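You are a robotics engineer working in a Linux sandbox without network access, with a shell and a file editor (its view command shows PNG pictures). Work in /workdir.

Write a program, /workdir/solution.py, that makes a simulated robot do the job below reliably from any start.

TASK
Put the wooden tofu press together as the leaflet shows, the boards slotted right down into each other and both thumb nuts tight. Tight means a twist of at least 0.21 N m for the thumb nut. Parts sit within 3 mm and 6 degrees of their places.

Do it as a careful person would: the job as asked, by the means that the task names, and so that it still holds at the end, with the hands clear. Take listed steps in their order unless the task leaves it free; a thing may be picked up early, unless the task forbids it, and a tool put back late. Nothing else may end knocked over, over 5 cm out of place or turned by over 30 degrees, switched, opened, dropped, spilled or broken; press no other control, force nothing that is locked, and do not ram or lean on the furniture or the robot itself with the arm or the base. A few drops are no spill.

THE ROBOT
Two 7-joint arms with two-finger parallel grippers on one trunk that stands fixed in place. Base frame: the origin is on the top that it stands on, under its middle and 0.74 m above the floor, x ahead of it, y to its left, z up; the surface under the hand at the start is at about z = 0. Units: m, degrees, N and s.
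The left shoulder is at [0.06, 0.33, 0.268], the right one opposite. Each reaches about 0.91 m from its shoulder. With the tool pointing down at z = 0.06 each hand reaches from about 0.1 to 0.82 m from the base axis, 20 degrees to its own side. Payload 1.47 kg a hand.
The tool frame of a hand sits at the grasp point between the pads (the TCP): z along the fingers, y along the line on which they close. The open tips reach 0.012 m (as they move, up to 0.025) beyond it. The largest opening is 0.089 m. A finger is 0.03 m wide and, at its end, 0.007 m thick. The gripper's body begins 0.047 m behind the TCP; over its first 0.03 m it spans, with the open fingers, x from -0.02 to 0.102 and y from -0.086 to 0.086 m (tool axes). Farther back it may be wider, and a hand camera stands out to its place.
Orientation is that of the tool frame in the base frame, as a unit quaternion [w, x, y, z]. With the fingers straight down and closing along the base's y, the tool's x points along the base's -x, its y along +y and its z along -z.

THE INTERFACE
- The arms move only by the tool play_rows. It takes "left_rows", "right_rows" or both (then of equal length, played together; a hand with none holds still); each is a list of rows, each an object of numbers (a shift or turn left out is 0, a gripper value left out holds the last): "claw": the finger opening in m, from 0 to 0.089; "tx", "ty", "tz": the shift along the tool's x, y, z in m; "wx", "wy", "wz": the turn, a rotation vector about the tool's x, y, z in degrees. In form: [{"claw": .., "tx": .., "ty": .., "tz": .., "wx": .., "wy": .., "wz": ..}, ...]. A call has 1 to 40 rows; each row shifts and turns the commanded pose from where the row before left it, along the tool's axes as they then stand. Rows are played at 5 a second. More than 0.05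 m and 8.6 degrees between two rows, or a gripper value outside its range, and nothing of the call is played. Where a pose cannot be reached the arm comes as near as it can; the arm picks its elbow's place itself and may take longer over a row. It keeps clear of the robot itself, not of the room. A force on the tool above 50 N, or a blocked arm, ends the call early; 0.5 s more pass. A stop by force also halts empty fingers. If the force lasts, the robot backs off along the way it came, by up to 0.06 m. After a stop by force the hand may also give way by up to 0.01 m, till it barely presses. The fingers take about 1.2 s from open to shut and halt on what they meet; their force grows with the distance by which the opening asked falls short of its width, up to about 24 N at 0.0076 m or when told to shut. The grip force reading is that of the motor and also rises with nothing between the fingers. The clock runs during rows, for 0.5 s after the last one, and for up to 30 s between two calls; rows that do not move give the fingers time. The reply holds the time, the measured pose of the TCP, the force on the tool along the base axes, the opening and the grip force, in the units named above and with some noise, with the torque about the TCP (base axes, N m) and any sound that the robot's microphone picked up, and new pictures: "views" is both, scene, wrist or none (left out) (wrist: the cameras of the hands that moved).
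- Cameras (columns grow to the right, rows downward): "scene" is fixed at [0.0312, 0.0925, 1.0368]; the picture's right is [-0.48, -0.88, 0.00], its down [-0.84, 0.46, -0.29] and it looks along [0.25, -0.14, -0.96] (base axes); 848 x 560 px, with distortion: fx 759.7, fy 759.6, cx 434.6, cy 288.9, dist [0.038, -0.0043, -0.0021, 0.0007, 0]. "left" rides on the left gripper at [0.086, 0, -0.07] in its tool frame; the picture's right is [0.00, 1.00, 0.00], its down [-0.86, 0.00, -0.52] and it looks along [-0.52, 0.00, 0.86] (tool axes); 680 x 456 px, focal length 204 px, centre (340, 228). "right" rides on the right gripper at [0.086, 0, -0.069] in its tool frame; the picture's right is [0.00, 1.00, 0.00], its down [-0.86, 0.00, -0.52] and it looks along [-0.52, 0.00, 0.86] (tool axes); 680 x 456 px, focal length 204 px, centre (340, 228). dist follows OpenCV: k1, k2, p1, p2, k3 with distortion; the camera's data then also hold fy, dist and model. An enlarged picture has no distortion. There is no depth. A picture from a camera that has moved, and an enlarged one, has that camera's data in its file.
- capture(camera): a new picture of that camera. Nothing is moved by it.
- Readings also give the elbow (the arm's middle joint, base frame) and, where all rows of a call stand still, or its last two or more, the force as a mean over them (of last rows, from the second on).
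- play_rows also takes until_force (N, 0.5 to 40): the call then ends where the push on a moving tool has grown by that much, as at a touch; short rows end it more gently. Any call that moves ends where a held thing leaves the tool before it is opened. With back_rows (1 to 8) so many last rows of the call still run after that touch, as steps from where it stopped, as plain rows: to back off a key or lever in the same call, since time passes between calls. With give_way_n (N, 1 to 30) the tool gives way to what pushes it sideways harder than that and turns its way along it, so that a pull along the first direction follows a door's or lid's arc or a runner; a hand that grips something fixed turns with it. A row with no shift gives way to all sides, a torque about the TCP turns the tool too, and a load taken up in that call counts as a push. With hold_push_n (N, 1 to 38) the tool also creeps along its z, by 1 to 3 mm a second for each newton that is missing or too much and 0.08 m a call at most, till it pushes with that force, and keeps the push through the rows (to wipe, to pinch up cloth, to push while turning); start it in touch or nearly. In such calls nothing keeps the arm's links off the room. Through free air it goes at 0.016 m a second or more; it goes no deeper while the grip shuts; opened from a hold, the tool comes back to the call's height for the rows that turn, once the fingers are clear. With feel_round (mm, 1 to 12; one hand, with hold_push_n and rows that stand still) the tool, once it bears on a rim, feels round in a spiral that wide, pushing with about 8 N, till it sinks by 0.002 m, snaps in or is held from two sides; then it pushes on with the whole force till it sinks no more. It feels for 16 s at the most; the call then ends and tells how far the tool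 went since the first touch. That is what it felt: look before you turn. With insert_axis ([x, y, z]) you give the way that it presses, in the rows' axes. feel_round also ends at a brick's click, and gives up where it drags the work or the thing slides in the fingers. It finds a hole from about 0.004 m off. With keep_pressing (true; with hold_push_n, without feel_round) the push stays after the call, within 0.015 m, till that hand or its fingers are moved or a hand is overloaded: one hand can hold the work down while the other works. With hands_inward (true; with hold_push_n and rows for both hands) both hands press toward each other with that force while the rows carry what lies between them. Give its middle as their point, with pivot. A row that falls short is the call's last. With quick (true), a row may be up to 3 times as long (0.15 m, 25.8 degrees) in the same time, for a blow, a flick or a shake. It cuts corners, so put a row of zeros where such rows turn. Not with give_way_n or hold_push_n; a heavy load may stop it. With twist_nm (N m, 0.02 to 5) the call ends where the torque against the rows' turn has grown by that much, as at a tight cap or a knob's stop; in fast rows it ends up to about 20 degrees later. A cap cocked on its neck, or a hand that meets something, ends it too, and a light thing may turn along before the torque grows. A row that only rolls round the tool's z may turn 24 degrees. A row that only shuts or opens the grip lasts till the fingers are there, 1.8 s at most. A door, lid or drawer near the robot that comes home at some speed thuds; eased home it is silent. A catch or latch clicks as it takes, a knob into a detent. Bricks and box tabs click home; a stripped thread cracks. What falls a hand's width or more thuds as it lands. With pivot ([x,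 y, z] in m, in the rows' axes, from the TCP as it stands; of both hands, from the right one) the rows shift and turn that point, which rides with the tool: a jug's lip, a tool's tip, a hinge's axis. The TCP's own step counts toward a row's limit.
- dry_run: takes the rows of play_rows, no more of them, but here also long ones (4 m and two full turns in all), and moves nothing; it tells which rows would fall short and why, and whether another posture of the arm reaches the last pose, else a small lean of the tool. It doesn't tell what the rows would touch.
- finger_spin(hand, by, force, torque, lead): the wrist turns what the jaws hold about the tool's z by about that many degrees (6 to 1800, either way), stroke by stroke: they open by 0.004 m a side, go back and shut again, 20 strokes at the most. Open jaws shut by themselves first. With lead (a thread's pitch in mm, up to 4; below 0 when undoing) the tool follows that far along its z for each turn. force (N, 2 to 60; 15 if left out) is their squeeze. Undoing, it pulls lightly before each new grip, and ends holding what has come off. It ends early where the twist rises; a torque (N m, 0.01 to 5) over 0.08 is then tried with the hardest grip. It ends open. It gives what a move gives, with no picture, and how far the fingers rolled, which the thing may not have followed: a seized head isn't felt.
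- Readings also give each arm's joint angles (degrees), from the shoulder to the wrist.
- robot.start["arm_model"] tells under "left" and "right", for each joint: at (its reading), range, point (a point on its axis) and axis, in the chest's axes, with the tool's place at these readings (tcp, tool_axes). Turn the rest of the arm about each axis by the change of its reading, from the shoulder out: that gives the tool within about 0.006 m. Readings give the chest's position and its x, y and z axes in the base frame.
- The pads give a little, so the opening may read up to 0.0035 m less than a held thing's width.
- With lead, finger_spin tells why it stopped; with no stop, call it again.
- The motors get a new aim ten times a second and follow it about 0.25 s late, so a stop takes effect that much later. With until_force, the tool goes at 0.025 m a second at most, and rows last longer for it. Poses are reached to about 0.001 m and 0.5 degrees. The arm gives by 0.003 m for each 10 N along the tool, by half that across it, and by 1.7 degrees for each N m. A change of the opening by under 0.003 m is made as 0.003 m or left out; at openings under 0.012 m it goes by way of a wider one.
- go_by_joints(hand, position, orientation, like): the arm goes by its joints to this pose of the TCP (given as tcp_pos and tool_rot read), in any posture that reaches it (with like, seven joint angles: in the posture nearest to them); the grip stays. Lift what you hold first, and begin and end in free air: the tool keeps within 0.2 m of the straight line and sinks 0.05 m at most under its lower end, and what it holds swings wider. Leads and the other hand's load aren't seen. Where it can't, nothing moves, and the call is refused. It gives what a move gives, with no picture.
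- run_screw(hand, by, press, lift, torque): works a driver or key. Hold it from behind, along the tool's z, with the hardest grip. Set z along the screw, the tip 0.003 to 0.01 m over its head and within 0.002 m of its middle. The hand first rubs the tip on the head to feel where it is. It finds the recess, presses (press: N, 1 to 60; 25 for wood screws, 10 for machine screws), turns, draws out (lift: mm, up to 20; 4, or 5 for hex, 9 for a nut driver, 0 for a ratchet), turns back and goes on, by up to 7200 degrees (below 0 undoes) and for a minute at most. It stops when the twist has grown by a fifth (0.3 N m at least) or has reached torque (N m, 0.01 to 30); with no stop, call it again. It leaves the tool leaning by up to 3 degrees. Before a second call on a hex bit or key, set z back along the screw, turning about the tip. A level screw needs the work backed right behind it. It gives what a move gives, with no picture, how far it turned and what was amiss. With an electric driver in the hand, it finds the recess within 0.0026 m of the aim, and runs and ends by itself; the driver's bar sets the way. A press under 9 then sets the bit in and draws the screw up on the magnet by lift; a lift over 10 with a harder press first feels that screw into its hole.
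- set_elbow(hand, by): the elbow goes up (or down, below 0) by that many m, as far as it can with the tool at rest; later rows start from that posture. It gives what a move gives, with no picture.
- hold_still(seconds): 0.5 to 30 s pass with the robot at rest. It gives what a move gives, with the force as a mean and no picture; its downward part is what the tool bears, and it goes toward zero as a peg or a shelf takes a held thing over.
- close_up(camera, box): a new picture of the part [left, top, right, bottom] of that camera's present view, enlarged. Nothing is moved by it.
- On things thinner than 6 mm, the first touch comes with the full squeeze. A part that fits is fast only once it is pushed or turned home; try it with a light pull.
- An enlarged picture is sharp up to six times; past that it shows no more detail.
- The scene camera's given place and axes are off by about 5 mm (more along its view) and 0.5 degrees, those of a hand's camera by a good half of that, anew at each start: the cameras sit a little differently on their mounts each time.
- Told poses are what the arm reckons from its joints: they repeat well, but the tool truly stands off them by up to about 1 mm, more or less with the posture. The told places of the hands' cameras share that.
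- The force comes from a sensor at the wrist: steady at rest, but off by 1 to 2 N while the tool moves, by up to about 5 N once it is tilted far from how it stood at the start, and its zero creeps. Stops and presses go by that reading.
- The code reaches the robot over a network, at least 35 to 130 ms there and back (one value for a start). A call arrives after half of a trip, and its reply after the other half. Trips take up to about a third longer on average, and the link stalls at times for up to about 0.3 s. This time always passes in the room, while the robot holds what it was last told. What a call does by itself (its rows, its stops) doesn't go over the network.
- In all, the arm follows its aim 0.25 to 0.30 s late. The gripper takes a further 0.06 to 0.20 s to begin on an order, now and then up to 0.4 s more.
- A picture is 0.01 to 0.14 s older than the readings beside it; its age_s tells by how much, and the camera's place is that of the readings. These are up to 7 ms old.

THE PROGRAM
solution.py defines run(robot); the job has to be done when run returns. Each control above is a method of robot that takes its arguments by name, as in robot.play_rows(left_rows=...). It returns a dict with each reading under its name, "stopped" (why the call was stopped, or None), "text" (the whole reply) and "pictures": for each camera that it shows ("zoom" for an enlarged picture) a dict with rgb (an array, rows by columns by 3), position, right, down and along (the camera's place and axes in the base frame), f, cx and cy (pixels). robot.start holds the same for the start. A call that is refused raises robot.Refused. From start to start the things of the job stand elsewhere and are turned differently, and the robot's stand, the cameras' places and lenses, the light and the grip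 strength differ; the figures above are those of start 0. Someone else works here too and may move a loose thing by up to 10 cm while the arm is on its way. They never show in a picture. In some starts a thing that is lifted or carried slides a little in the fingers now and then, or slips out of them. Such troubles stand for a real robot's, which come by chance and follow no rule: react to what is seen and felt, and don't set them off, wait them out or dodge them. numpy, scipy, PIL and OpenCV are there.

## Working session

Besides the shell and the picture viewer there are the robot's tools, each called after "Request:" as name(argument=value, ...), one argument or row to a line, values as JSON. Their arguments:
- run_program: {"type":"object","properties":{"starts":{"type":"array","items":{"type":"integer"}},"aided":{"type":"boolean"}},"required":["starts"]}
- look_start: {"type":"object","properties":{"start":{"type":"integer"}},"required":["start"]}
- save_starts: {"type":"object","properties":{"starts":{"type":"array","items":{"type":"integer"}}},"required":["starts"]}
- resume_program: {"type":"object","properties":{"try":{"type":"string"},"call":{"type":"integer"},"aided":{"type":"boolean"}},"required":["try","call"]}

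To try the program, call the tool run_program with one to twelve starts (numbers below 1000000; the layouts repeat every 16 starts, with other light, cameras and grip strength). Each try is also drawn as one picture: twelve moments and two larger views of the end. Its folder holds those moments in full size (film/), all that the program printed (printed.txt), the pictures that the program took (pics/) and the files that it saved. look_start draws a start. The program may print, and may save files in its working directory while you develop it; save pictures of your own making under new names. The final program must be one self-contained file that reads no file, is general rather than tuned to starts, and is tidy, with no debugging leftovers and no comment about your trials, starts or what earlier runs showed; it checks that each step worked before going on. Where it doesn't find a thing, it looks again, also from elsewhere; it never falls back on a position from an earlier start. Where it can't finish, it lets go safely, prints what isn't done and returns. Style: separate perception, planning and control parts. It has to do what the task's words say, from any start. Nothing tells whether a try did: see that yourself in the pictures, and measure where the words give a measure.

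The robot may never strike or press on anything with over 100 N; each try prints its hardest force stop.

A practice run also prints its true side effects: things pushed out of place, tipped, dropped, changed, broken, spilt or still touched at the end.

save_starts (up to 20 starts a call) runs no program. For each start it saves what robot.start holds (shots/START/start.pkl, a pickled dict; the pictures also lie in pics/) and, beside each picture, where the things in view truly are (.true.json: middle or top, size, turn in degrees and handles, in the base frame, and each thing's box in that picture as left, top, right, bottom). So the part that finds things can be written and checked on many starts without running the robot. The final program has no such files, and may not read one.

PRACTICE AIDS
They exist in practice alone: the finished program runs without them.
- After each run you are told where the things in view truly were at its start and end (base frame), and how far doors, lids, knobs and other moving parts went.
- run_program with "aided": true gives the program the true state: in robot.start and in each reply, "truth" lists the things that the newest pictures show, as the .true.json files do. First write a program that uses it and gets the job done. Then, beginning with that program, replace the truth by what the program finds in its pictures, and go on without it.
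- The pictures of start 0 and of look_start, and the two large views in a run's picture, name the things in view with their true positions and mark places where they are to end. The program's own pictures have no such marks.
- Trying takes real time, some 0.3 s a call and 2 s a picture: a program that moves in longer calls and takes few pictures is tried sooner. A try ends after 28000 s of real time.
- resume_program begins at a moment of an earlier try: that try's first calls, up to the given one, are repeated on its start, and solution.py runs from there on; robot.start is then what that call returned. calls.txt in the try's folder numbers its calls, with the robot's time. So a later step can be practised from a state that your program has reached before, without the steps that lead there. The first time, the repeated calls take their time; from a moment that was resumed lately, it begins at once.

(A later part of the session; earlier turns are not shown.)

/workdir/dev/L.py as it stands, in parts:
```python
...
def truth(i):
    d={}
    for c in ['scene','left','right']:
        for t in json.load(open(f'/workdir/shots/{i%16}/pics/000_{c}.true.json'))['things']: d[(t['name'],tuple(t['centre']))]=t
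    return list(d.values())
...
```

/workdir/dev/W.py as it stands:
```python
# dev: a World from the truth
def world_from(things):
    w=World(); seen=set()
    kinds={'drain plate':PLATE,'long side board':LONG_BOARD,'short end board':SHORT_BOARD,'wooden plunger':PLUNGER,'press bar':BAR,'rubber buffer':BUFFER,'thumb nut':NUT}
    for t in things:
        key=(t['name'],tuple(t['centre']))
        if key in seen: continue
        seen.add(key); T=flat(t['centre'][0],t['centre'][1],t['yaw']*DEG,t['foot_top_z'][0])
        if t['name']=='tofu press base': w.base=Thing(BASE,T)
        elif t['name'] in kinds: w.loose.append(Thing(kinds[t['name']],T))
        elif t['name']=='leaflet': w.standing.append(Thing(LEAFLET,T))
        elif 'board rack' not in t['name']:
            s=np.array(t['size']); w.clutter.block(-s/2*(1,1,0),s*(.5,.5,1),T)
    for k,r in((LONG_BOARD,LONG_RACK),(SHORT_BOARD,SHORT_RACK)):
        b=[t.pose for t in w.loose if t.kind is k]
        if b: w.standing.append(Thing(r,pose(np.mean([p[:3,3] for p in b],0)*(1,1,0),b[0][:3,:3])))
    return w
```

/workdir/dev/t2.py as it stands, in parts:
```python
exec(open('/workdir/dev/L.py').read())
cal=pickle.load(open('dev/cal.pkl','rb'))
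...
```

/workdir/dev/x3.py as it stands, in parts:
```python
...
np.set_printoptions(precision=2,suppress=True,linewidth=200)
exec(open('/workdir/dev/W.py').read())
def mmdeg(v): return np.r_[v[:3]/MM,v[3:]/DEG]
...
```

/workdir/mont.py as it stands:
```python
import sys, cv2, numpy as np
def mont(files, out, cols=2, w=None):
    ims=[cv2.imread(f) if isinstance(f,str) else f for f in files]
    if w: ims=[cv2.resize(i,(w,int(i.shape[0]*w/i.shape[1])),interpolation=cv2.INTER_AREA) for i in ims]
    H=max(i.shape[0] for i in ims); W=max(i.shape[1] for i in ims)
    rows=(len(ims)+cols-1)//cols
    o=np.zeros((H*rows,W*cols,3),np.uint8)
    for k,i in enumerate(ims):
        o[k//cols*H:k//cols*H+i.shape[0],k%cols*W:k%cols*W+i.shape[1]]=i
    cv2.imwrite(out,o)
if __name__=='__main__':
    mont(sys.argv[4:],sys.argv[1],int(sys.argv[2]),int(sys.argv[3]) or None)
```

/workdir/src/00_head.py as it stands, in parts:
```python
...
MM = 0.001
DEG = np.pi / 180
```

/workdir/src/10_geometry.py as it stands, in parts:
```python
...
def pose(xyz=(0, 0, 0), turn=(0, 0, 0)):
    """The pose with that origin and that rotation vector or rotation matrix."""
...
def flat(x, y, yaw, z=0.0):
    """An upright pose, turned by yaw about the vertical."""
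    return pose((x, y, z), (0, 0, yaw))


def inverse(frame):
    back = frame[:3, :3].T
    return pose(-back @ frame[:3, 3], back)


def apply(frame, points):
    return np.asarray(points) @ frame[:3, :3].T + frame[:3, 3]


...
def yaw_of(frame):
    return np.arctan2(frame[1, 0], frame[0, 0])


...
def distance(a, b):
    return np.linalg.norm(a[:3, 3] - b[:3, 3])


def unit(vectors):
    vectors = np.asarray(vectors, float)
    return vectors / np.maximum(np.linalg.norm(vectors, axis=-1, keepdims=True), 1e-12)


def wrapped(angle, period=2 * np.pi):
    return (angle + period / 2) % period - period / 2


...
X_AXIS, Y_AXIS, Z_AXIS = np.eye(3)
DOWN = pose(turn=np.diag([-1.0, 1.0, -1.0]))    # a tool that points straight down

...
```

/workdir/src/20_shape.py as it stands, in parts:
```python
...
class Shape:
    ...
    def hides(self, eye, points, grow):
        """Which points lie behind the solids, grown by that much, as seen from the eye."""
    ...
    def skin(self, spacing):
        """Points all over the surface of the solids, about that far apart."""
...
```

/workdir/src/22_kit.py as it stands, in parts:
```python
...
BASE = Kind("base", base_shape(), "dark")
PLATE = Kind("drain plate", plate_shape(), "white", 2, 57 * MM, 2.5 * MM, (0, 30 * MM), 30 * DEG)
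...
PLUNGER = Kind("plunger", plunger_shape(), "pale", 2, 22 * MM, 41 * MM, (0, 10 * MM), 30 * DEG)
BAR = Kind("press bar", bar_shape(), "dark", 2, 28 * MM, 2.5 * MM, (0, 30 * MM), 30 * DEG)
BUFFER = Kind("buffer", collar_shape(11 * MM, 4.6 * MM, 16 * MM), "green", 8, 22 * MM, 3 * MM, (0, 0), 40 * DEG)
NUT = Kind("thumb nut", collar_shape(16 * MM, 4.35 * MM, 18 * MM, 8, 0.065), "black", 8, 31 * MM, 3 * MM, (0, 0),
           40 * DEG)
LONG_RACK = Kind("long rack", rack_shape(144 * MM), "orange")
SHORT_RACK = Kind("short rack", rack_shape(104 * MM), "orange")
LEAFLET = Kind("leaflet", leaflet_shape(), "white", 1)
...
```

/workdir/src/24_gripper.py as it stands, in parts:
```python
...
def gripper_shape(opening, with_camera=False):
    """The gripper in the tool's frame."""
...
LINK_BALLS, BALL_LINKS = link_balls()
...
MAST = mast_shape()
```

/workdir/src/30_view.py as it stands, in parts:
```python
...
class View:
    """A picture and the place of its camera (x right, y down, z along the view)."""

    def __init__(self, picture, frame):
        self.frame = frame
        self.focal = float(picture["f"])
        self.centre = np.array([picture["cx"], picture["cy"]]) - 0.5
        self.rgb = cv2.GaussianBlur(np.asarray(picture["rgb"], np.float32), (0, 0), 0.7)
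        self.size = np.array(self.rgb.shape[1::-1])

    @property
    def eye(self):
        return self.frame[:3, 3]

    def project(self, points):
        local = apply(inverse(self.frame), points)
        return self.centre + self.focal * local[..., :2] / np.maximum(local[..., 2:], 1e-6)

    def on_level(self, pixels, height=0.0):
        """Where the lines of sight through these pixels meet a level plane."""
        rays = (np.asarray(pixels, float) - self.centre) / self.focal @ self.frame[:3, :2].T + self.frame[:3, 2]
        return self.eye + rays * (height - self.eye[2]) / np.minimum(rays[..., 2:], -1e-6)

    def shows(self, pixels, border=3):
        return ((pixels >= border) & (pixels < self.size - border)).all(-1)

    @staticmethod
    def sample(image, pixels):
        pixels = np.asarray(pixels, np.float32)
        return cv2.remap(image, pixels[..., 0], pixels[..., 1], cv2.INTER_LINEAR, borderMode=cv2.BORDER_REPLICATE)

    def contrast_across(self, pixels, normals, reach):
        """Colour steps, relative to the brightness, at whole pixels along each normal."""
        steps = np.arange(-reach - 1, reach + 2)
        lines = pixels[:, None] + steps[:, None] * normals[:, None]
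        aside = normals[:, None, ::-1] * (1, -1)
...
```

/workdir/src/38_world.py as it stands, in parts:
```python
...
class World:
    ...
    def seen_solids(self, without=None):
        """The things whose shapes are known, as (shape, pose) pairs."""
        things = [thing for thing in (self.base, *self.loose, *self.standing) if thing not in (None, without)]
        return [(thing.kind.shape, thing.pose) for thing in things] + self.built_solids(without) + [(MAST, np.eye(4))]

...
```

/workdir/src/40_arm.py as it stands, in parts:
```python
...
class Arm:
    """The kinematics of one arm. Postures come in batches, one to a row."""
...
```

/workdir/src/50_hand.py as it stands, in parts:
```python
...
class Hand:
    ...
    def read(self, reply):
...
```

Request:
run_program(
  starts=[40,41,42,43,44,45,46,47],
  aided=true,
)

```text
start 40: the program ran to its end; ended at 16 s after 21 calls; force stops 0; side effects: none; picture: runs/022_start40/film.png
truly, at the start (base frame, m): tofu press base middle [0.101, 0.163, 0.067], turned 163.0 degrees; drain plate middle [0.203, 0.327, 0.006], turned -117.0 degrees; long side board middle [0.344, -0.04, 0.04], turned 173.0 degrees; short end board middle [0.401, -0.175, 0.035], turned 150.0 degrees; long side board middle [0.338, -0.081, 0.04], turned 173.0 degrees; short end board middle [0.38, -0.212, 0.035], turned 150.0 degrees; wooden plunger middle [0.374, 0.373, 0.029], turned -111.0 degrees; press bar middle [0.351, 0.136, 0.007], turned -109.0 degrees; rubber buffer middle [0.435, 0.165, 0.008], turned -37.0 degrees; rubber buffer middle [0.262, 0.214, 0.008], turned 146.0 degrees; thumb nut middle [0.147, -0.099, 0.009], turned 5.0 degrees; thumb nut middle [0.096, -0.007, 0.009], turned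 71.0 degrees; leaflet middle [0.587, 0.117, 0.133], turned -93.0 degrees; iron pot prong middle [0.345, 0.525, 0.044], turned -180.0 degrees; long board rack middle [0.341, -0.06, 0.01], turned -97.0 degrees; iron pot prong middle [0.345, 0.565, 0.044], turned -180.0 degrees
truly, at the end (base frame, m): tofu press base middle [0.101, 0.163, 0.067], turned 163.0 degrees; drain plate middle [0.203, 0.327, 0.006], turned -117.0 degrees; long side board middle [0.344, -0.04, 0.04], turned 173.0 degrees; short end board middle [0.401, -0.175, 0.035], turned 150.0 degrees; long side board middle [0.338, -0.081, 0.04], turned 173.0 degrees; short end board middle [0.38, -0.212, 0.035], turned 150.0 degrees; wooden plunger middle [0.374, 0.373, 0.029], turned -111.0 degrees; press bar middle [0.351, 0.136, 0.007], turned -109.0 degrees; rubber buffer middle [0.435, 0.165, 0.008], turned -37.0 degrees; rubber buffer middle [0.262, 0.214, 0.008], turned 146.0 degrees; thumb nut middle [0.147, -0.099, 0.009], turned 5.0 degrees; thumb nut middle [0.096, -0.007, 0.009], turned 71.0 degrees

start 41: the program ran to its end; ended at 17 s after 21 calls; force stops 0; side effects: none; picture: runs/022_start41/film.png
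truly, at the start (base frame, m): tofu press base middle [0.269, -0.245, 0.067], turned -91.0 degrees; drain plate middle [0.207, -0.059, 0.006], turned -77.0 degrees; long side board middle [0.354, -0.398, 0.04], turned -176.0 degrees; short end board middle [0.251, -0.552, 0.035], turned 163.0 degrees; long side board middle [0.357, -0.44, 0.04], turned -176.0 degrees; short end board middle [0.239, -0.592, 0.035], turned 163.0 degrees; wooden plunger middle [0.445, 0.029, 0.029], turned 98.0 degrees; press bar middle [0.391, -0.169, 0.007], turned 101.0 degrees; rubber buffer middle [0.438, -0.321, 0.008], turned -79.0 degrees; rubber buffer middle [0.328, -0.008, 0.008], turned -56.0 degrees; thumb nut middle [0.112, -0.252, 0.009], turned 168.0 degrees; thumb nut middle [0.116, -0.436, 0.009], turned 103.0 degrees; long board rack middle [0.356, -0.419, 0.01], turned -86.0 degrees; short board rack middle [0.245, -0.572, 0.01], turned -107.0 degrees; leaflet middle [0.58, -0.292, 0.133], turned -95.0 degrees; iron pot prong middle [0.345, 0.175, 0.044], turned -180.0 degrees
truly, at the end (base frame, m): tofu press base middle [0.269, -0.245, 0.067], turned -91.0 degrees; drain plate middle [0.207, -0.059, 0.006], turned -77.0 degrees; long side board middle [0.354, -0.398, 0.04], turned -176.0 degrees; short end board middle [0.251, -0.552, 0.035], turned 163.0 degrees; long side board middle [0.357, -0.44, 0.04], turned -176.0 degrees; short end board middle [0.239, -0.592, 0.035], turned 163.0 degrees; wooden plunger middle [0.445, 0.029, 0.029], turned 98.0 degrees; press bar middle [0.391, -0.169, 0.007], turned 101.0 degrees; rubber buffer middle [0.438, -0.321, 0.008], turned -79.0 degrees; rubber buffer middle [0.328, -0.008, 0.008], turned -56.0 degrees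; thumb nut middle [0.112, -0.252, 0.009], turned 168.0 degrees; thumb nut middle [0.116, -0.436, 0.009], turned 103.0 degrees
again left None [ 18.  -1.  -4.  57.   1. 118. -45.] [array([ 80.,  -5., -80.,  45.,   0., 130.,   0.])]

start 42: the program ran to its end; ended at 14 s after 20 calls; force stops 0; side effects: none; picture: runs/022_start42/film.png
truly, at the start (base frame, m): tofu press base middle [0.204, 0.132, 0.067], turned -89.0 degrees; drain plate middle [0.171, 0.312, 0.006], turned -104.0 degrees; long side board middle [0.361, -0.031, 0.04], turned 177.0 degrees; short end board middle [0.2, -0.199, 0.035], turned -174.0 degrees; long side board middle [0.359, -0.073, 0.04], turned 177.0 degrees; short end board middle [0.204, -0.241, 0.035], turned -174.0 degrees; wooden plunger middle [0.385, 0.302, 0.029], turned -178.0 degrees; press bar middle [0.359, 0.121, 0.007], turned 96.0 degrees; rubber buffer middle [0.182, 0.435, 0.008], turned 172.0 degrees; rubber buffer middle [0.24, 0.397, 0.008], turned -65.0 degrees; thumb nut middle [0.157, -0.02, 0.009], turned 109.0 degrees; thumb nut middle [0.107, -0.082, 0.009], turned 98.0 degrees; leaflet middle [0.586, 0.06, 0.133], turned -85.0 degrees; iron pot prong middle [0.345, 0.525, 0.044], turned -180.0 degrees; iron pot prong middle [0.345, 0.565, 0.044], turned -180.0 degrees; iron pot prong middle [0.345, 0.605, 0.044], turned -180.0 degrees
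truly, at the end (base frame, m): tofu press base middle [0.204, 0.132, 0.067], turned -89.0 degrees; drain plate middle [0.171, 0.312, 0.006], turned -104.0 degrees; long side board middle [0.361, -0.031, 0.04], turned 177.0 degrees; short end board middle [0.2, -0.199, 0.035], turned -174.0 degrees; long side board middle [0.359, -0.073, 0.04], turned 177.0 degrees; short end board middle [0.204, -0.241, 0.035], turned -174.0 degrees; wooden plunger middle [0.385, 0.302, 0.029], turned -178.0 degrees; press bar middle [0.359, 0.121, 0.007], turned 96.0 degrees; rubber buffer middle [0.182, 0.435, 0.008], turned 172.0 degrees; rubber buffer middle [0.24, 0.397, 0.008], turned -65.0 degrees; thumb nut middle [0.157, -0.02, 0.009], turned 109.0 degrees; thumb nut middle [0.107, -0.082, 0.009], turned 98.0 degrees

start 43: the program ran to its end; ended at 10 s after 17 calls; force stops 0; side effects: none; picture: runs/022_start43/film.png
truly, at the start (base frame, m): tofu press base middle [0.262, -0.106, 0.067], turned -88.0 degrees; drain plate middle [0.227, 0.227, 0.006], turned -144.0 degrees; long side board middle [0.349, -0.259, 0.04], turned 178.0 degrees; short end board middle [0.207, -0.412, 0.035], turned -163.0 degrees; long side board middle [0.347, -0.301, 0.04], turned 178.0 degrees; short end board middle [0.22, -0.452, 0.035], turned -163.0 degrees; wooden plunger middle [0.437, 0.203, 0.029], turned -115.0 degrees; press bar middle [0.394, 0.013, 0.007], turned -101.0 degrees; rubber buffer middle [0.086, -0.036, 0.008], turned 28.0 degrees; rubber buffer middle [0.176, 0.052, 0.008], turned -35.0 degrees; thumb nut middle [0.018, -0.16, 0.009], turned 33.0 degrees; thumb nut middle [0.173, -0.265, 0.009], turned 114.0 degrees; leaflet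 middle [0.609, -0.007, 0.133], turned -89.0 degrees; long board rack middle [0.348, -0.28, 0.01], turned -92.0 degrees; short board rack middle [0.214, -0.432, 0.01], turned -73.0 degrees; iron pot prong middle [0.345, 0.325, 0.044], turned -180.0 degrees
truly, at the end (base frame, m): tofu press base middle [0.262, -0.106, 0.067], turned -88.0 degrees; drain plate middle [0.227, 0.227, 0.006], turned -144.0 degrees; long side board middle [0.349, -0.259, 0.04], turned 178.0 degrees; short end board middle [0.207, -0.412, 0.035], turned -163.0 degrees; long side board middle [0.347, -0.301, 0.04], turned 178.0 degrees; short end board middle [0.22, -0.452, 0.035], turned -163.0 degrees; wooden plunger middle [0.437, 0.203, 0.029], turned -115.0 degrees; press bar middle [0.394, 0.013, 0.007], turned -101.0 degrees; rubber buffer middle [0.086, -0.036, 0.008], turned 28.0 degrees; rubber buffer middle [0.176, 0.052, 0.008], turned -35.0 degrees; thumb nut middle [0.018, -0.16, 0.009], turned 33.0 degrees; thumb nut middle [0.173, -0.265, 0.009], turned 114.0 degrees; long board rack middle [0.348, -0.28, 0.01], turned -92.0 degrees
NOROUTE right

start 44: the program ran to its end; ended at 15 s after 20 calls; force stops 0; side effects: none; picture: runs/022_start44/film.png
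truly, at the start (base frame, m): tofu press base middle [0.265, 0.007, 0.067], turned -90.0 degrees; drain plate middle [0.147, 0.171, 0.006], turned 170.0 degrees; long side board middle [0.352, -0.194, 0.04], turned -172.0 degrees; short end board middle [0.293, -0.357, 0.035], turned -172.0 degrees; long side board middle [0.358, -0.236, 0.04], turned -172.0 degrees; short end board middle [0.299, -0.398, 0.035], turned -172.0 degrees; wooden plunger middle [0.469, 0.156, 0.029], turned 170.0 degrees; press bar middle [0.377, -0.038, 0.007], turned 80.0 degrees; rubber buffer middle [0.15, -0.076, 0.008], turned 134.0 degrees; rubber buffer middle [0.442, -0.004, 0.008], turned -3.0 degrees; thumb nut middle [0.229, -0.179, 0.009], turned -126.0 degrees; thumb nut middle [0.177, -0.269, 0.009], turned 115.0 degrees; iron pot prong middle [0.345, 0.375, 0.044], turned -180.0 degrees; iron pot prong middle [0.345, 0.415, 0.044], turned -180.0 degrees; long board rack middle [0.355, -0.215, 0.01], turned -82.0 degrees; leaflet middle [0.593, -0.126, 0.133], turned -96.0 degrees
truly, at the end (base frame, m): tofu press base middle [0.265, 0.007, 0.067], turned -90.0 degrees; drain plate middle [0.147, 0.171, 0.006], turned 170.0 degrees; long side board middle [0.352, -0.194, 0.04], turned -172.0 degrees; short end board middle [0.293, -0.357, 0.035], turned -172.0 degrees; long side board middle [0.358, -0.236, 0.04], turned -172.0 degrees; short end board middle [0.299, -0.398, 0.035], turned -172.0 degrees; wooden plunger middle [0.469, 0.156, 0.029], turned 170.0 degrees; press bar middle [0.377, -0.038, 0.007], turned 80.0 degrees; rubber buffer middle [0.15, -0.076, 0.008], turned 134.0 degrees; rubber buffer middle [0.442, -0.004, 0.008], turned -3.0 degrees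; thumb nut middle [0.229, -0.179, 0.009], turned -126.0 degrees; thumb nut middle [0.177, -0.269, 0.009], turned 115.0 degrees

start 45: the program ran to its end; ended at 16 s after 21 calls; force stops 0; side effects: none; picture: runs/022_start45/film.png
truly, at the start (base frame, m): tofu press base middle [0.214, -0.041, 0.067], turned -94.0 degrees; drain plate middle [-0.042, 0.111, 0.006], turned 148.0 degrees; long side board middle [0.318, -0.206, 0.04], turned 173.0 degrees; short end board middle [0.27, -0.317, 0.035], turned 177.0 degrees; long side board middle [0.313, -0.247, 0.04], turned 173.0 degrees; short end board middle [0.268, -0.359, 0.035], turned 177.0 degrees; wooden plunger middle [0.325, 0.181, 0.029], turned 41.0 degrees; press bar middle [0.351, -0.042, 0.007], turned -114.0 degrees; rubber buffer middle [0.169, 0.108, 0.008], turned -94.0 degrees; rubber buffer middle [0.202, 0.271, 0.008], turned 87.0 degrees; thumb nut middle [0.112, -0.109, 0.009], turned 166.0 degrees; thumb nut middle [0.17, -0.205, 0.009], turned -19.0 degrees; leaflet middle [0.543, -0.026, 0.133], turned -95.0 degrees; iron pot prong middle [0.295, 0.375, 0.044], turned -180.0 degrees; iron pot prong middle [0.295, 0.415, 0.044], turned -180.0 degrees; long board rack middle [0.315, -0.226, 0.01], turned -97.0 degrees
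truly, at the end (base frame, m): tofu press base middle [0.214, -0.041, 0.067], turned -94.0 degrees; drain plate middle [-0.042, 0.111, 0.006], turned 148.0 degrees; long side board middle [0.318, -0.206, 0.04], turned 173.0 degrees; short end board middle [0.27, -0.317, 0.035], turned 177.0 degrees; long side board middle [0.313, -0.247, 0.04], turned 173.0 degrees; short end board middle [0.268, -0.359, 0.035], turned 177.0 degrees; wooden plunger middle [0.325, 0.181, 0.029], turned 41.0 degrees; press bar middle [0.351, -0.042, 0.007], turned -114.0 degrees; rubber buffer middle [0.169, 0.108, 0.008], turned -94.0 degrees; rubber buffer middle [0.202, 0.271, 0.008], turned 87.0 degrees; thumb nut middle [0.112, -0.109, 0.009], turned 166.0 degrees; thumb nut middle [0.17, -0.205, 0.009], turned -19.0 degrees

start 46: the program ran to its end; ended at 15 s after 20 calls; force stops 0; side effects: none; picture: runs/022_start46/film.png
truly, at the start (base frame, m): tofu press base middle [0.255, -0.035, 0.067], turned -90.0 degrees; drain plate middle [0.113, 0.085, 0.006], turned -110.0 degrees; long side board middle [0.327, -0.207, 0.04], turned -172.0 degrees; short end board middle [0.338, -0.342, 0.035], turned -157.0 degrees; long side board middle [0.332, -0.249, 0.04], turned -172.0 degrees; short end board middle [0.354, -0.381, 0.035], turned -157.0 degrees; wooden plunger middle [0.406, 0.172, 0.029], turned -84.0 degrees; press bar middle [0.392, -0.005, 0.007], turned -108.0 degrees; rubber buffer middle [0.223, 0.2, 0.008], turned 175.0 degrees; rubber buffer middle [0.149, -0.022, 0.008], turned -129.0 degrees; thumb nut middle [0.132, -0.153, 0.009], turned -112.0 degrees; thumb nut middle [0.095, -0.249, 0.009], turned 70.0 degrees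; long board rack middle [0.33, -0.228, 0.01], turned -82.0 degrees; short board rack middle [0.346, -0.362, 0.01], turned -67.0 degrees; leaflet middle [0.589, -0.016, 0.133], turned -98.0 degrees; iron pot prong middle [0.345, 0.375, 0.044], turned -180.0 degrees
truly, at the end (base frame, m): tofu press base middle [0.255, -0.035, 0.067], turned -90.0 degrees; drain plate middle [0.113, 0.085, 0.006], turned -110.0 degrees; long side board middle [0.327, -0.207, 0.04], turned -172.0 degrees; short end board middle [0.338, -0.342, 0.035], turned -157.0 degrees; long side board middle [0.332, -0.249, 0.04], turned -172.0 degrees; short end board middle [0.354, -0.381, 0.035], turned -157.0 degrees; wooden plunger middle [0.406, 0.172, 0.029], turned -84.0 degrees; press bar middle [0.392, -0.005, 0.007], turned -108.0 degrees; rubber buffer middle [0.223, 0.2, 0.008], turned 175.0 degrees; rubber buffer middle [0.149, -0.022, 0.008], turned -129.0 degrees; thumb nut middle [0.132, -0.153, 0.009], turned -112.0 degrees; thumb nut middle [0.095, -0.249, 0.009], turned 70.0 degrees

start 47: the program ran to its end; ended at 16 s after 20 calls; force stops 0; side effects: none; picture: runs/022_start47/film.png
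truly, at the start (base frame, m): tofu press base middle [0.261, -0.207, 0.067], turned -87.0 degrees; drain plate middle [0.148, 0.08, 0.006], turned -139.0 degrees; long side board middle [0.364, -0.389, 0.04], turned -179.0 degrees; short end board middle [0.411, -0.528, 0.035], turned -163.0 degrees; long side board middle [0.365, -0.431, 0.04], turned -179.0 degrees; short end board middle [0.424, -0.568, 0.035], turned -163.0 degrees; wooden plunger middle [0.405, 0.018, 0.029], turned -121.0 degrees; press bar middle [0.381, -0.236, 0.007], turned -92.0 degrees; rubber buffer middle [0.168, -0.262, 0.008], turned 99.0 degrees; rubber buffer middle [0.457, -0.168, 0.008], turned 167.0 degrees; thumb nut middle [0.252, -0.519, 0.009], turned 64.0 degrees; leaflet middle [0.593, -0.227, 0.133], turned -88.0 degrees; iron pot prong middle [0.345, 0.175, 0.044], turned -180.0 degrees; iron pot prong middle [0.345, 0.215, 0.044], turned -180.0 degrees; short board rack middle [0.417, -0.548, 0.01], turned -73.0 degrees; long board rack middle [0.364, -0.41, 0.01], turned -89.0 degrees
truly, at the end (base frame, m): tofu press base middle [0.261, -0.207, 0.067], turned -87.0 degrees; drain plate middle [0.148, 0.08, 0.006], turned -139.0 degrees; long side board middle [0.364, -0.389, 0.04], turned -179.0 degrees; short end board middle [0.411, -0.528, 0.035], turned -163.0 degrees; long side board middle [0.365, -0.431, 0.04], turned -179.0 degrees; short end board middle [0.424, -0.568, 0.035], turned -163.0 degrees; wooden plunger middle [0.405, 0.018, 0.029], turned -121.0 degrees; press bar middle [0.381, -0.236, 0.007], turned -92.0 degrees; rubber buffer middle [0.168, -0.262, 0.008], turned 99.0 degrees; rubber buffer middle [0.457, -0.168, 0.008], turned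 167.0 degrees; thumb nut middle [0.12, -0.458, 0.009], turned 143.0 degrees; thumb nut middle [0.252, -0.519, 0.009], turned 64.0 degrees
```

```bash
cd /workdir; cat > dev/S.py <<'E'
exec(open('/workdir/dev/L.py').read()); exec(open('/workdir/dev/W.py').read())
def survey_data(i):
    return pickle.load(open(glob.glob(f'/workdir/runs/02[12]_start{32+i}/survey.pkl')[0],'rb'))
def tiles(d,h): return [View(p,f) for p,f in d[h]['pics'][1:]]
def full_truth(i):
    T=truth(i); d=survey_data(i)
    for t in d['truth']:
        if not any(t['name']==u['name'] and np.linalg.norm(np.subtract(t['centre'],u['centre']))<.004 for u in T): T.append(t)
    extra={5:('rubber buffer',[.087,.208,.008],27),9:('thumb nut',[.116,-.436,.009],103),14:('thumb nut',[.095,-.249,.009],70)}
    if i in extra:
        n,c,y=extra[i]
        if not any(np.linalg.norm(np.subtract(c,u['centre']))<.004 for u in T): T.append(dict(name=n,centre=c,yaw=y,foot_top_z=[0,0]))
    return T
E
cat > dev/t.py <<'E'
exec(open('dev/S.py').read())
ims=[]
for i in (1,2,8,9,13,15):
    d=survey_data(i)
    for h in('left','right'):
        p=[x[0]['rgb'][...,::-1] for x in d[h]['pics'][1:]]
        ims.append(np.hstack([np.vstack(p[:2]),np.vstack(p[2:])]))
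mont(ims,'pics/a.png',3,620)
for i in range(16): print(i,len(world_from(full_truth(i)).loose),end='; ')
E
python3 dev/t.py
```

```text
0 11; 1 11; 2 11; 3 11; 4 11; 5 11; 6 11; 7 11; 8 11; 9 11; 10 11; 11 11; 12 11; 13 11; 14 11; 15 11; 
```

View /workdir/pics/a.png

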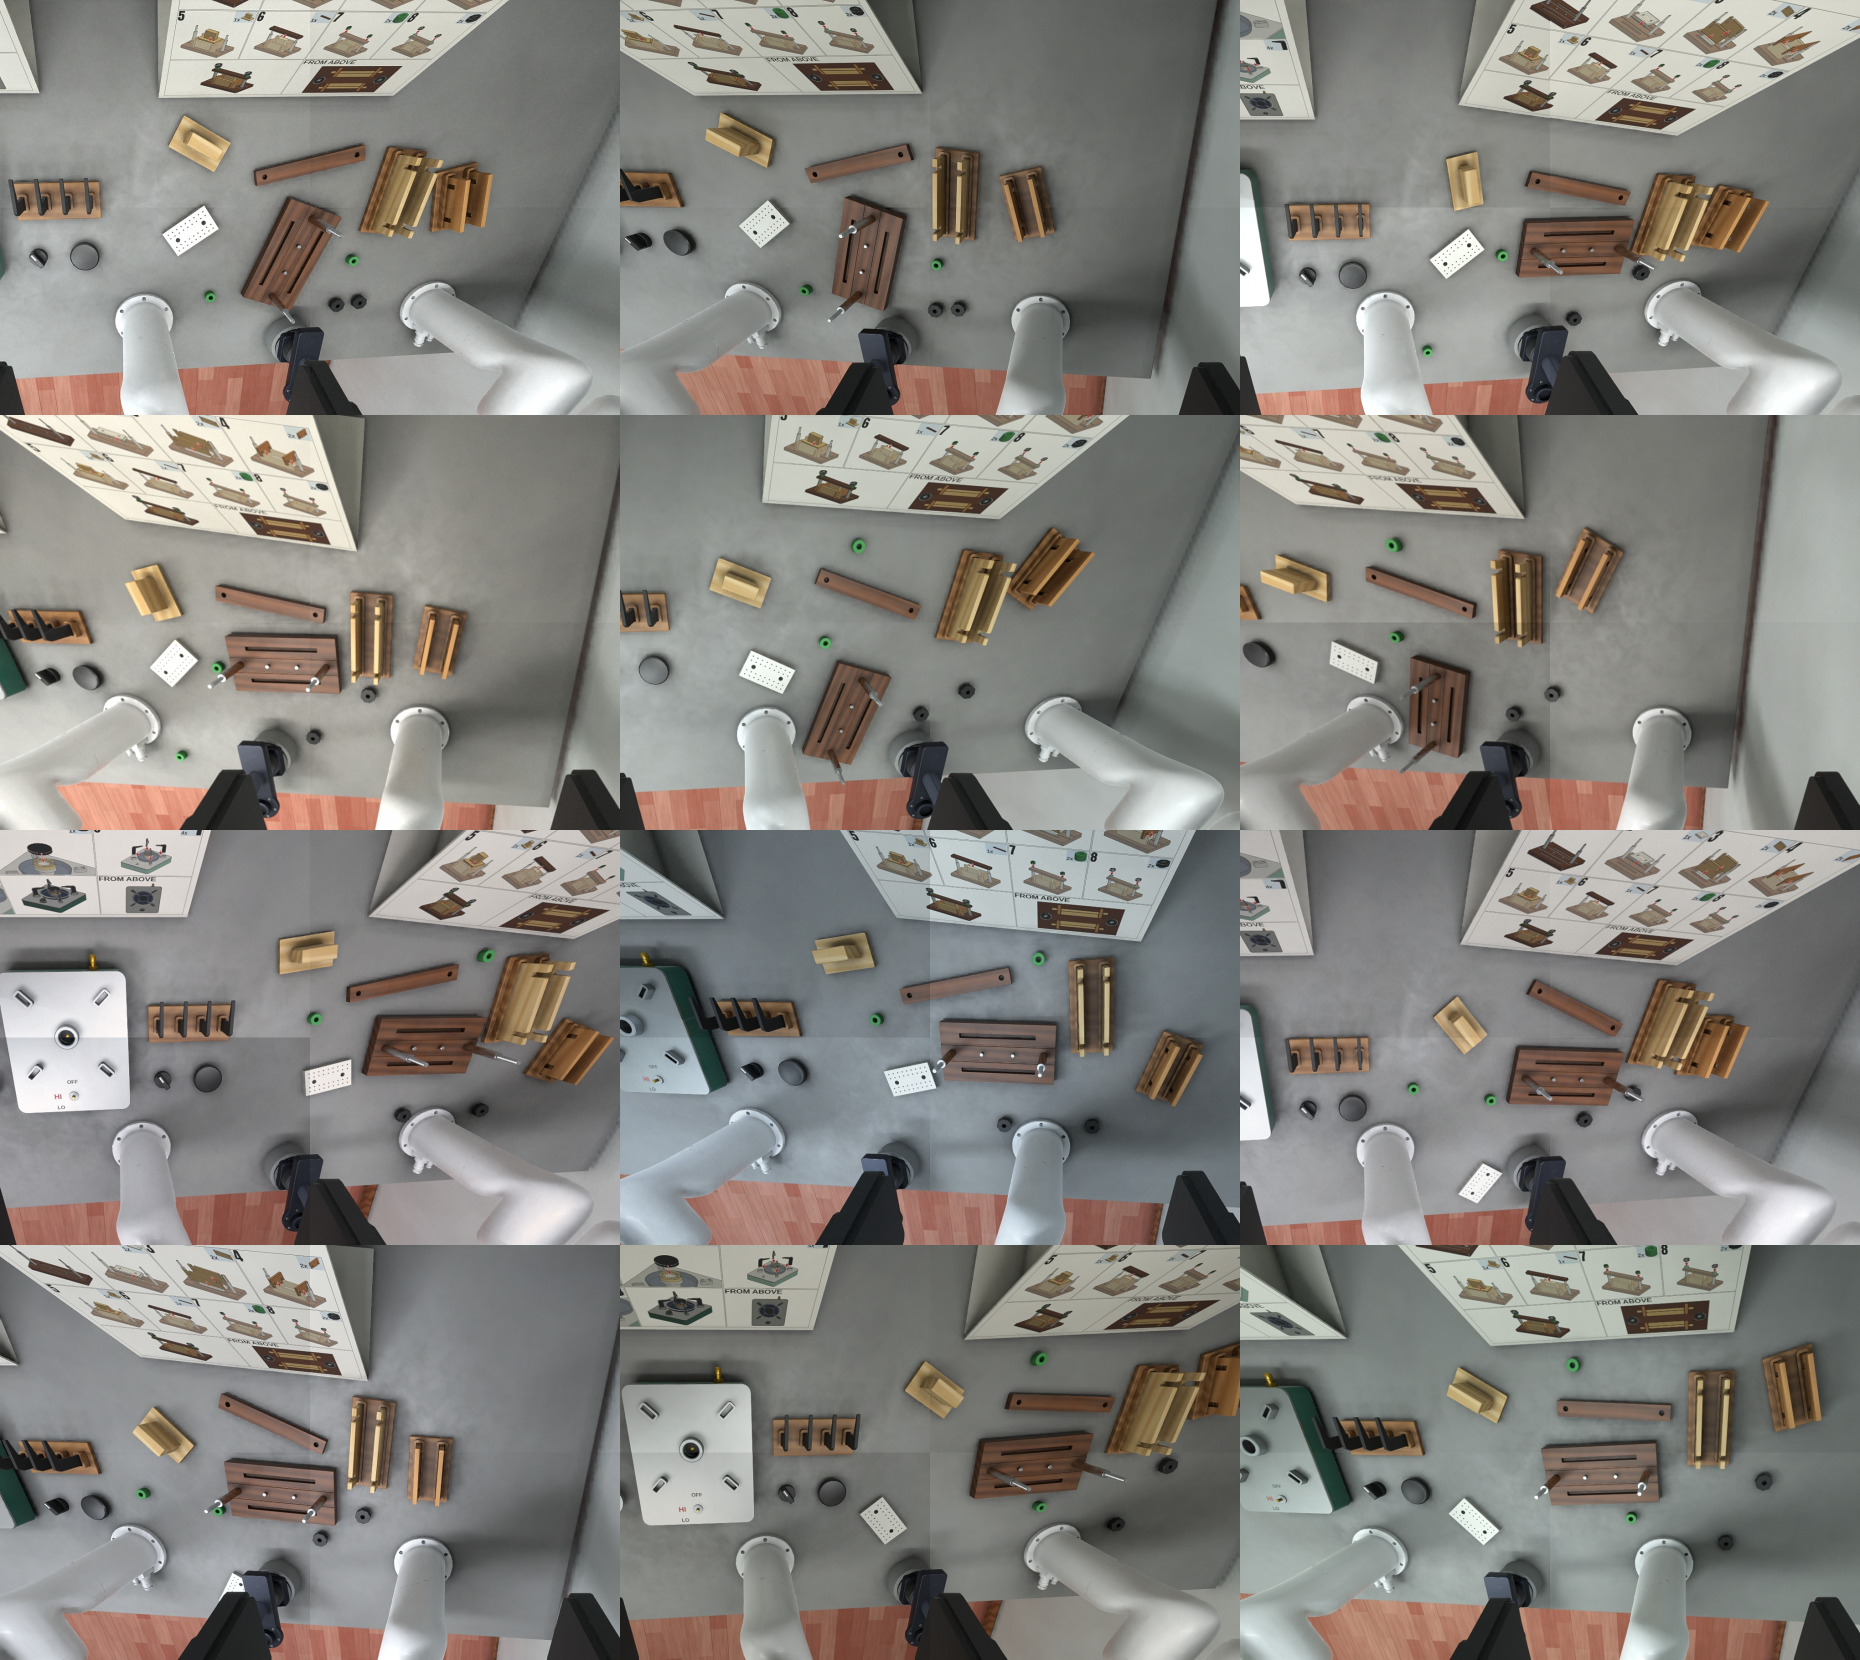

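```bash
cd /workdir; cat > dev/t.py <<'E'
exec(open('dev/S.py').read())
import collections
F=collections.defaultdict(list)
for i in range(16):
    d=survey_data(i); w=world_from(full_truth(i))
    for h in('left','right'):
        for v in tiles(d,h):
            g=np.mgrid[0.0:0.46:0.01,-0.5:0.5:0.01].reshape(2,-1).T; pix=v.project(np.c_[g,0*g[:,0]]); pix=pix[v.shows(pix)]
            if len(pix)<50: continue
            c=v.sample(v.rgb,pix[None])[0]; tab=np.median(c,0)
            for t in [w.base]+w.loose+[s for s in w.standing if s.kind is not LEAFLET]:
                p=apply(t.pose,t.kind.shape.skin(.004 if t.kind.turns>2 else .008)); ctr=p.mean(0); p=ctr+(p-ctr)*.85
                for s,pl in w.seen_solids(t):
                    b=inverse(pl); p=p[~s.hides(apply(b,v.eye),apply(b,p),.002)] if len(p) else p
                if not len(p): continue
                pix=v.project(p); pix=pix[v.shows(pix)]
                if len(pix)<10: continue
                L=np.log((v.sample(v.rgb,pix[None])[0]+4)/(tab+4)); F[t.kind.name].append(np.c_[L[:,0]-L[:,2],L[:,0]-L[:,1],L.mean(1)])
            L=np.log((c+4)/(tab+4)); F['table'].append(np.c_[L[:,0]-L[:,2],L[:,0]-L[:,1],L.mean(1)])
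for k,f in F.items():
    m=np.array([np.median(x,0) for x in f]); a=np.vstack(f)
    print('%-12s'%k,'r/b',np.percentile(m[:,0],[2,50,98]),'hue',np.percentile(m[:,1]/m[:,0].clip(.05),[2,50,98]),'r/g',np.percentile(m[:,1],[2,50,98]),'L',np.percentile(m[:,2],[2,50,98]),'px hue',np.percentile(a[:,1]/a[:,0].clip(.05),[10,90]),'pxL',np.percentile(a[:,2],[10,90]))
E
OMP_NUM_THREADS=1 python3 dev/t.py
```

```text
base         r/b [0.125 0.394 0.536] hue [0.611 0.671 0.831] r/g [0.1   0.267 0.331] L [-0.559 -0.388 -0.037] px hue [0.564 0.728] pxL [-0.911 -0.154]
plunger      r/b [0.315 0.481 0.558] hue [0.322 0.34  0.357] r/g [0.11  0.161 0.196] L [-0.382  0.023  0.268] px hue [0.322 0.359] pxL [-0.493  0.25 ]
press bar    r/b [0.139 0.418 0.505] hue [0.615 0.662 0.795] r/g [0.097 0.277 0.312] L [-0.513 -0.339 -0.048] px hue [0.61  0.738] pxL [-0.502 -0.173]
buffer       r/b [-0.272 -0.098 -0.063] hue [-13.468 -11.236  -7.926] r/g [-0.673 -0.562 -0.396] L [-0.86  -0.36  -0.026] px hue [-14.099  -4.055] pxL [-1.226 -0.076]
table        r/b [-0.158 -0.01   0.   ] hue [-1.514 -0.075  0.032] r/g [-0.076 -0.004  0.002] L [-0.016 -0.001  0.006] px hue [-0.597  0.509] pxL [-0.502  0.16 ]
drain plate  r/b [-0.054  0.008  0.045] hue [-0.355 -0.024  0.366] r/g [-0.018 -0.001  0.02 ] L [-0.273  0.506  0.62 ] px hue [-0.264  0.243] pxL [0.228 0.562]
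long board   r/b [0.274 0.476 0.737] hue [0.165 0.344 0.424] r/g [0.043 0.166 0.273] L [-0.721 -0.177  0.447] px hue [0.223 0.378] pxL [-0.662  0.407]
short board  r/b [0.531 0.732 0.882] hue [0.365 0.42  0.455] r/g [0.21  0.303 0.375] L [-0.869 -0.298  0.252] px hue [0.382 0.449] pxL [-0.843  0.222]
long rack    r/b [0.232 0.473 0.721] hue [0.431 0.517 0.584] r/g [0.105 0.249 0.336] L [-0.824 -0.461 -0.173] px hue [0.435 0.604] pxL [-0.94  -0.187]
short rack   r/b [0.309 0.55  0.761] hue [0.408 0.471 0.602] r/g [0.167 0.262 0.335] L [-0.802 -0.523 -0.318] px hue [0.423 0.613] pxL [-1.036 -0.19 ]
thumb nut    r/b [-0.179 -0.047 -0.006] hue [-1.928 -0.349  0.052] r/g [-0.096 -0.017  0.003] L [-1.246 -0.78  -0.296] px hue [-1.14   0.077] pxL [-1.451 -0.372]
```

```bash
cd /workdir; python3 - <<'E'
s=open('src/30_view.py').read()
s=s.replace("""        self.size = np.array(self.rgb.shape[1::-1])
""","""        self.size = np.array(self.rgb.shape[1::-1])
        self.covered = np.zeros(self.rgb.shape[:2], np.uint8)
""")
s=s.replace("""    def shows(self, pixels, border=3):
        return ((pixels >= border) & (pixels < self.size - border)).all(-1)
""","""    def silhouette(self, things, grow=0.0):
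        \"\"\"The pixels that these (shape, pose) pairs take up, grown by that much.\"\"\"
        mask = np.zeros_like(self.covered)
        halo = np.r_[np.eye(3), -np.eye(3)] * grow
        for shape, place in things:
            for corners in shape.corners:
                self.fill_hull(mask, (apply(place, corners)[:, None] + halo).reshape(-1, 3))
        return mask

    def fill_hull(self, mask, points):
        points = points[apply(inverse(self.frame), points)[:, 2] > 5 * MM]
        if len(points) > 2:
            pixels = np.clip(np.rint(self.project(points)), -20000, 20000).astype(np.int32)
            cv2.fillConvexPoly(mask, cv2.convexHull(pixels), 1)

    def cover(self, things=(), balls=()):
        \"\"\"Leave out what lies behind these things and balls.\"\"\"
        self.covered |= self.silhouette(things, 2 * MM)
        for *centre, radius in balls:
            self.fill_hull(self.covered, centre + radius * SPHERE)
        return self

    def shows(self, pixels, border=3):
        inside = ((pixels >= border) & (pixels < self.size - border)).all(-1)
        columns, rows = np.moveaxis(np.rint(np.where(inside[..., None], pixels, 0)).astype(int), -1, 0)
        return inside & (self.covered[rows, columns] == 0)
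""")
open('src/30_view.py','w').write(s)
s=open('src/10_geometry.py').read()
s=s.replace("DOWN = pose(","SPHERE = unit([way for way in itertools.product((-1, 0, 1), repeat=3) if any(way)])\nDOWN = pose(")
open('src/10_geometry.py','w').write(s)
E
cat > src/34_find.py <<'E'
def ramp(values, zero, one):
    return np.clip((values - zero) / (one - zero), 0, 1)


@functools.lru_cache(maxsize=12)
def colours_of(view):
    """For each colour of the kit, how much each pixel has it; the grey table is the reference."""
    logs = np.log(view.rgb + 4)
    pixels = view.project(WORK_AREA.points(0.0)[::3, ::3])
    table = view.sample(logs, pixels)[view.shows(pixels)]
    table = table if len(table) > 100 else logs[::4, ::4].reshape(-1, 3)
    warmth = table[:, 0] - table[:, 2]
    red, green, blue = np.moveaxis(logs - np.median(table[np.abs(warmth - np.percentile(warmth, 25)) < 0.06], 0), 2, 0)
    warmth, lightness = red - blue, (red + green + blue) / 3
    hue = (red - green) / np.maximum(warmth, 0.05)
    wood, leaf = ramp(warmth, 0.08, 0.2), ramp(green - np.maximum(red, blue), 0.1, 0.3)
    grey = (1 - ramp(warmth, 0.12, 0.25)) * (1 - leaf)
    return {"dark": wood * ramp(hue, 0.5, 0.6), "pale": wood * ramp(hue, 0.42, 0.37),
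            "orange": wood * ramp(hue, 0.68, 0.58), "green": leaf,
            "white": grey * ramp(lightness, 0.1, 0.35), "black": grey * ramp(lightness, -0.05, -0.75)}


class Area:
    """A grid over a rectangle of the table."""

    CELL = 2.5 * MM

    def __init__(self, low, high):
        self.low, self.high = np.array(low, float), np.array(high, float)
        self.grid = np.moveaxis(np.mgrid[low[0]:high[0]:self.CELL, low[1]:high[1]:self.CELL], 0, -1)

    @classmethod
    def round(cls, place, reach):
        return cls(place[:2, 3] - reach, place[:2, 3] + reach)

    def points(self, level):
        return np.dstack([self.grid, np.full(self.grid.shape[:2], level)])

    def layers(self, views, images, levels):
        """For each view, its image's least value over the levels above each cell; nan where it is not shown."""
        layers = []
        for view, image in zip(views, images):
            pixels = [view.project(self.points(level)) for level in levels]
            layers.append(np.min([np.where(view.shows(at, 0), view.sample(image, at), np.nan) for at in pixels], 0))
        return np.array(layers)


WORK_AREA = Area((-0.06, -0.6), (0.45, 0.5))
TABLE_AREA = Area((-0.13, -0.75), (0.6, 0.75))
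BACK_AREA = Area((0.35, -0.9), (0.7, 1.2))


def footprint_kernel(kind, yaw):
    """Weights that average over a thing's footprint and take off the average of a band round it."""
    length, width, middle = kind.footprint
    band = np.clip(0.3 * width, 8 * MM, 15 * MM)
    cells = int((np.hypot(length, width) / 2 + abs(middle) + band) / Area.CELL) + 2
    x, y = np.mgrid[-cells:cells + 1, -cells:cells + 1] * Area.CELL
    x, y = x * np.cos(yaw) + y * np.sin(yaw), y * np.cos(yaw) - x * np.sin(yaw) - middle
    beyond = np.hypot(x, y) - width / 2 if kind.round else np.maximum(np.abs(x) - length / 2, np.abs(y) - width / 2)
    inside, outside = beyond < 0, (beyond > MM) & (beyond < band)
    return (inside / inside.sum() - outside / outside.sum()).astype(np.float32)


def likely_places(kind, views, area, count):
    """The places where the thing's colour best fills its footprint, as (score, pose) pairs."""
    layers = area.layers(views, [colours_of(view)[kind.colour] for view in views], (0.0, kind.slab))
    filling = (np.nansum(layers, 0) / np.maximum(np.isfinite(layers).sum(0), 1)).astype(np.float32)
    yaws = [0.0] if kind.round else np.arange(0, 2 * np.pi / kind.turns, 5 * DEG)
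    scores = np.array([cv2.filter2D(filling, -1, footprint_kernel(kind, yaw), borderType=cv2.BORDER_CONSTANT)
                       for yaw in yaws])
    best, places = scores.max(0), []
    while len(places) < count and best.max() > 0.15:
        cell = np.unravel_index(best.argmax(), best.shape)
        places.append((float(best[cell]), flat(*area.grid[cell], yaws[scores[:, *cell].argmax()])))
        best[np.linalg.norm(area.grid - area.grid[cell], axis=2) < max(kind.footprint[1] / 2, kind.footprint[0] / 3)] = 0
    return places
E
python3 - <<'E'
s=open('/workdir/src/22_kit.py').read()
s=s.replace("""    @property
    def corners(self):
        return np.vstack(self.shape.corners)
""","""    @property
    def corners(self):
        return np.vstack(self.shape.corners)

    @property
    def round(self):
        return self.turns > 2

    @property
    def footprint(self):
        \"\"\"Length, width and the y of the middle of what it is first known by: its slab, or a card's foot.\"\"\"
        length, width, _ = np.ptp(self.shape.corners[0], axis=0)
        return (length, 0.04, 0.02 - width / 2) if self.turns == 1 else (length, width, 0.0)

    @property
    def slab(self):
        return 0.0 if self.turns == 1 else self.shape.corners[0][:, 2].max()
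""")
open('/workdir/src/22_kit.py','w').write(s)
E
cat >> dev/S.py <<'E'
def scan(i):
    d=survey_data(i); s=d['start']; chest=pose(s['chest position'])
    arms={h:Arm(s['arm_model'][h],chest) for h in('left','right')}
    balls=np.vstack([arms[h].balls(d[h]['posture'][None])[0][0][BALL_LINKS<=4] for h in arms])
    wide=[];til=[]
    for h in arms:
        vs=[View(p,f).cover([(gripper_shape(round(d[h]['opening'],3)),d[h]['tool']),(MAST,np.eye(4))],balls) for p,f in d[h]['pics']]
        wide.append(vs[0]); til+=vs[1:]
    return wide,til
E
cat > dev/t.py <<'E'
exec(open('dev/S.py').read())
for i in map(int,sys.argv[1:]):
    wide,til=scan(i); w=world_from(full_truth(i)); t0=time.time(); out=[]
    for k in (LEAFLET,BASE,PLATE,PLUNGER,BAR,LONG_RACK,SHORT_RACK,BUFFER,NUT):
        c=likely_places(k,wide if k is LEAFLET else til,BACK_AREA if k is LEAFLET else TABLE_AREA,5 if k.round else 3)
        T=[t.pose for t in [w.base]+w.loose+w.standing if t.kind is k]; o=[]
        for sc,p in c:
            e=min([(distance(p,t),abs(wrapped(yaw_of(p)-yaw_of(t),np.pi))/DEG) for t in T])
            o.append('%.2f'%sc+('[%d,%d]'%(e[0]*1e3,0 if k.round else e[1]) if e[0]<.03 else ''))
        out.append(k.name[:6]+' '+' '.join(o))
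    print(i,' | '.join(out),'%.0fs'%(time.time()-t0),flush=True)
E
export OMP_NUM_THREADS=1; python3 dev/t.py 0 1 2 3 4 5 6 7 > /tmp/o1 & python3 dev/t.py 8 9 10 11 12 13 14 15 > /tmp/o2; wait; cat /tmp/o1 /tmp/o2
```

```text
Traceback (most recent call last):
  File "/workdir/dev/t.py", line 5, in <module>
    c=likely_places(k,wide if k is LEAFLET else til,BACK_AREA if k is LEAFLET else TABLE_AREA,5 if k.round else 3)
  File "/workdir/src/34_find.py", line 67, in likely_places
    layers = area.layers(views, [colours_of(view)[kind.colour] for view in views], (0.0, kind.slab))
  File "/workdir/src/34_find.py", line 44, in layers
    layers.append(np.min([np.where(view.shows(at, 0), view.sample(image, at), np.nan) for at in pixels], 0))
                                   ~~~~~~~~~~^^^^^^^
  File "/workdir/src/30_view.py", line 60, in shows
    return inside & (self.covered[rows, columns] == 0)
                     ~~~~~~~~~~~~^^^^^^^^^^^^^^^
IndexError: index 680 is out of bounds for axis 1 with size 680
Traceback (most recent call last):
  File "/workdir/dev/t.py", line 5, in <module>
    c=likely_places(k,wide if k is LEAFLET else til,BACK_AREA if k is LEAFLET else TABLE_AREA,5 if k.round else 3)
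  File "/workdir/src/34_find.py", line 67, in likely_places
    layers = area.layers(views, [colours_of(view)[kind.colour] for view in views], (0.0, kind.slab))
  File "/workdir/src/34_find.py", line 44, in layers
    layers.append(np.min([np.where(view.shows(at, 0), view.sample(image, at), np.nan) for at in pixels], 0))
                                   ~~~~~~~~~~^^^^^^^
  File "/workdir/src/30_view.py", line 60, in shows
    return inside & (self.covered[rows, columns] == 0)
                     ~~~~~~~~~~~~^^^^^^^^^^^^^^^
IndexError: index 680 is out of bounds for axis 1 with size 680
```

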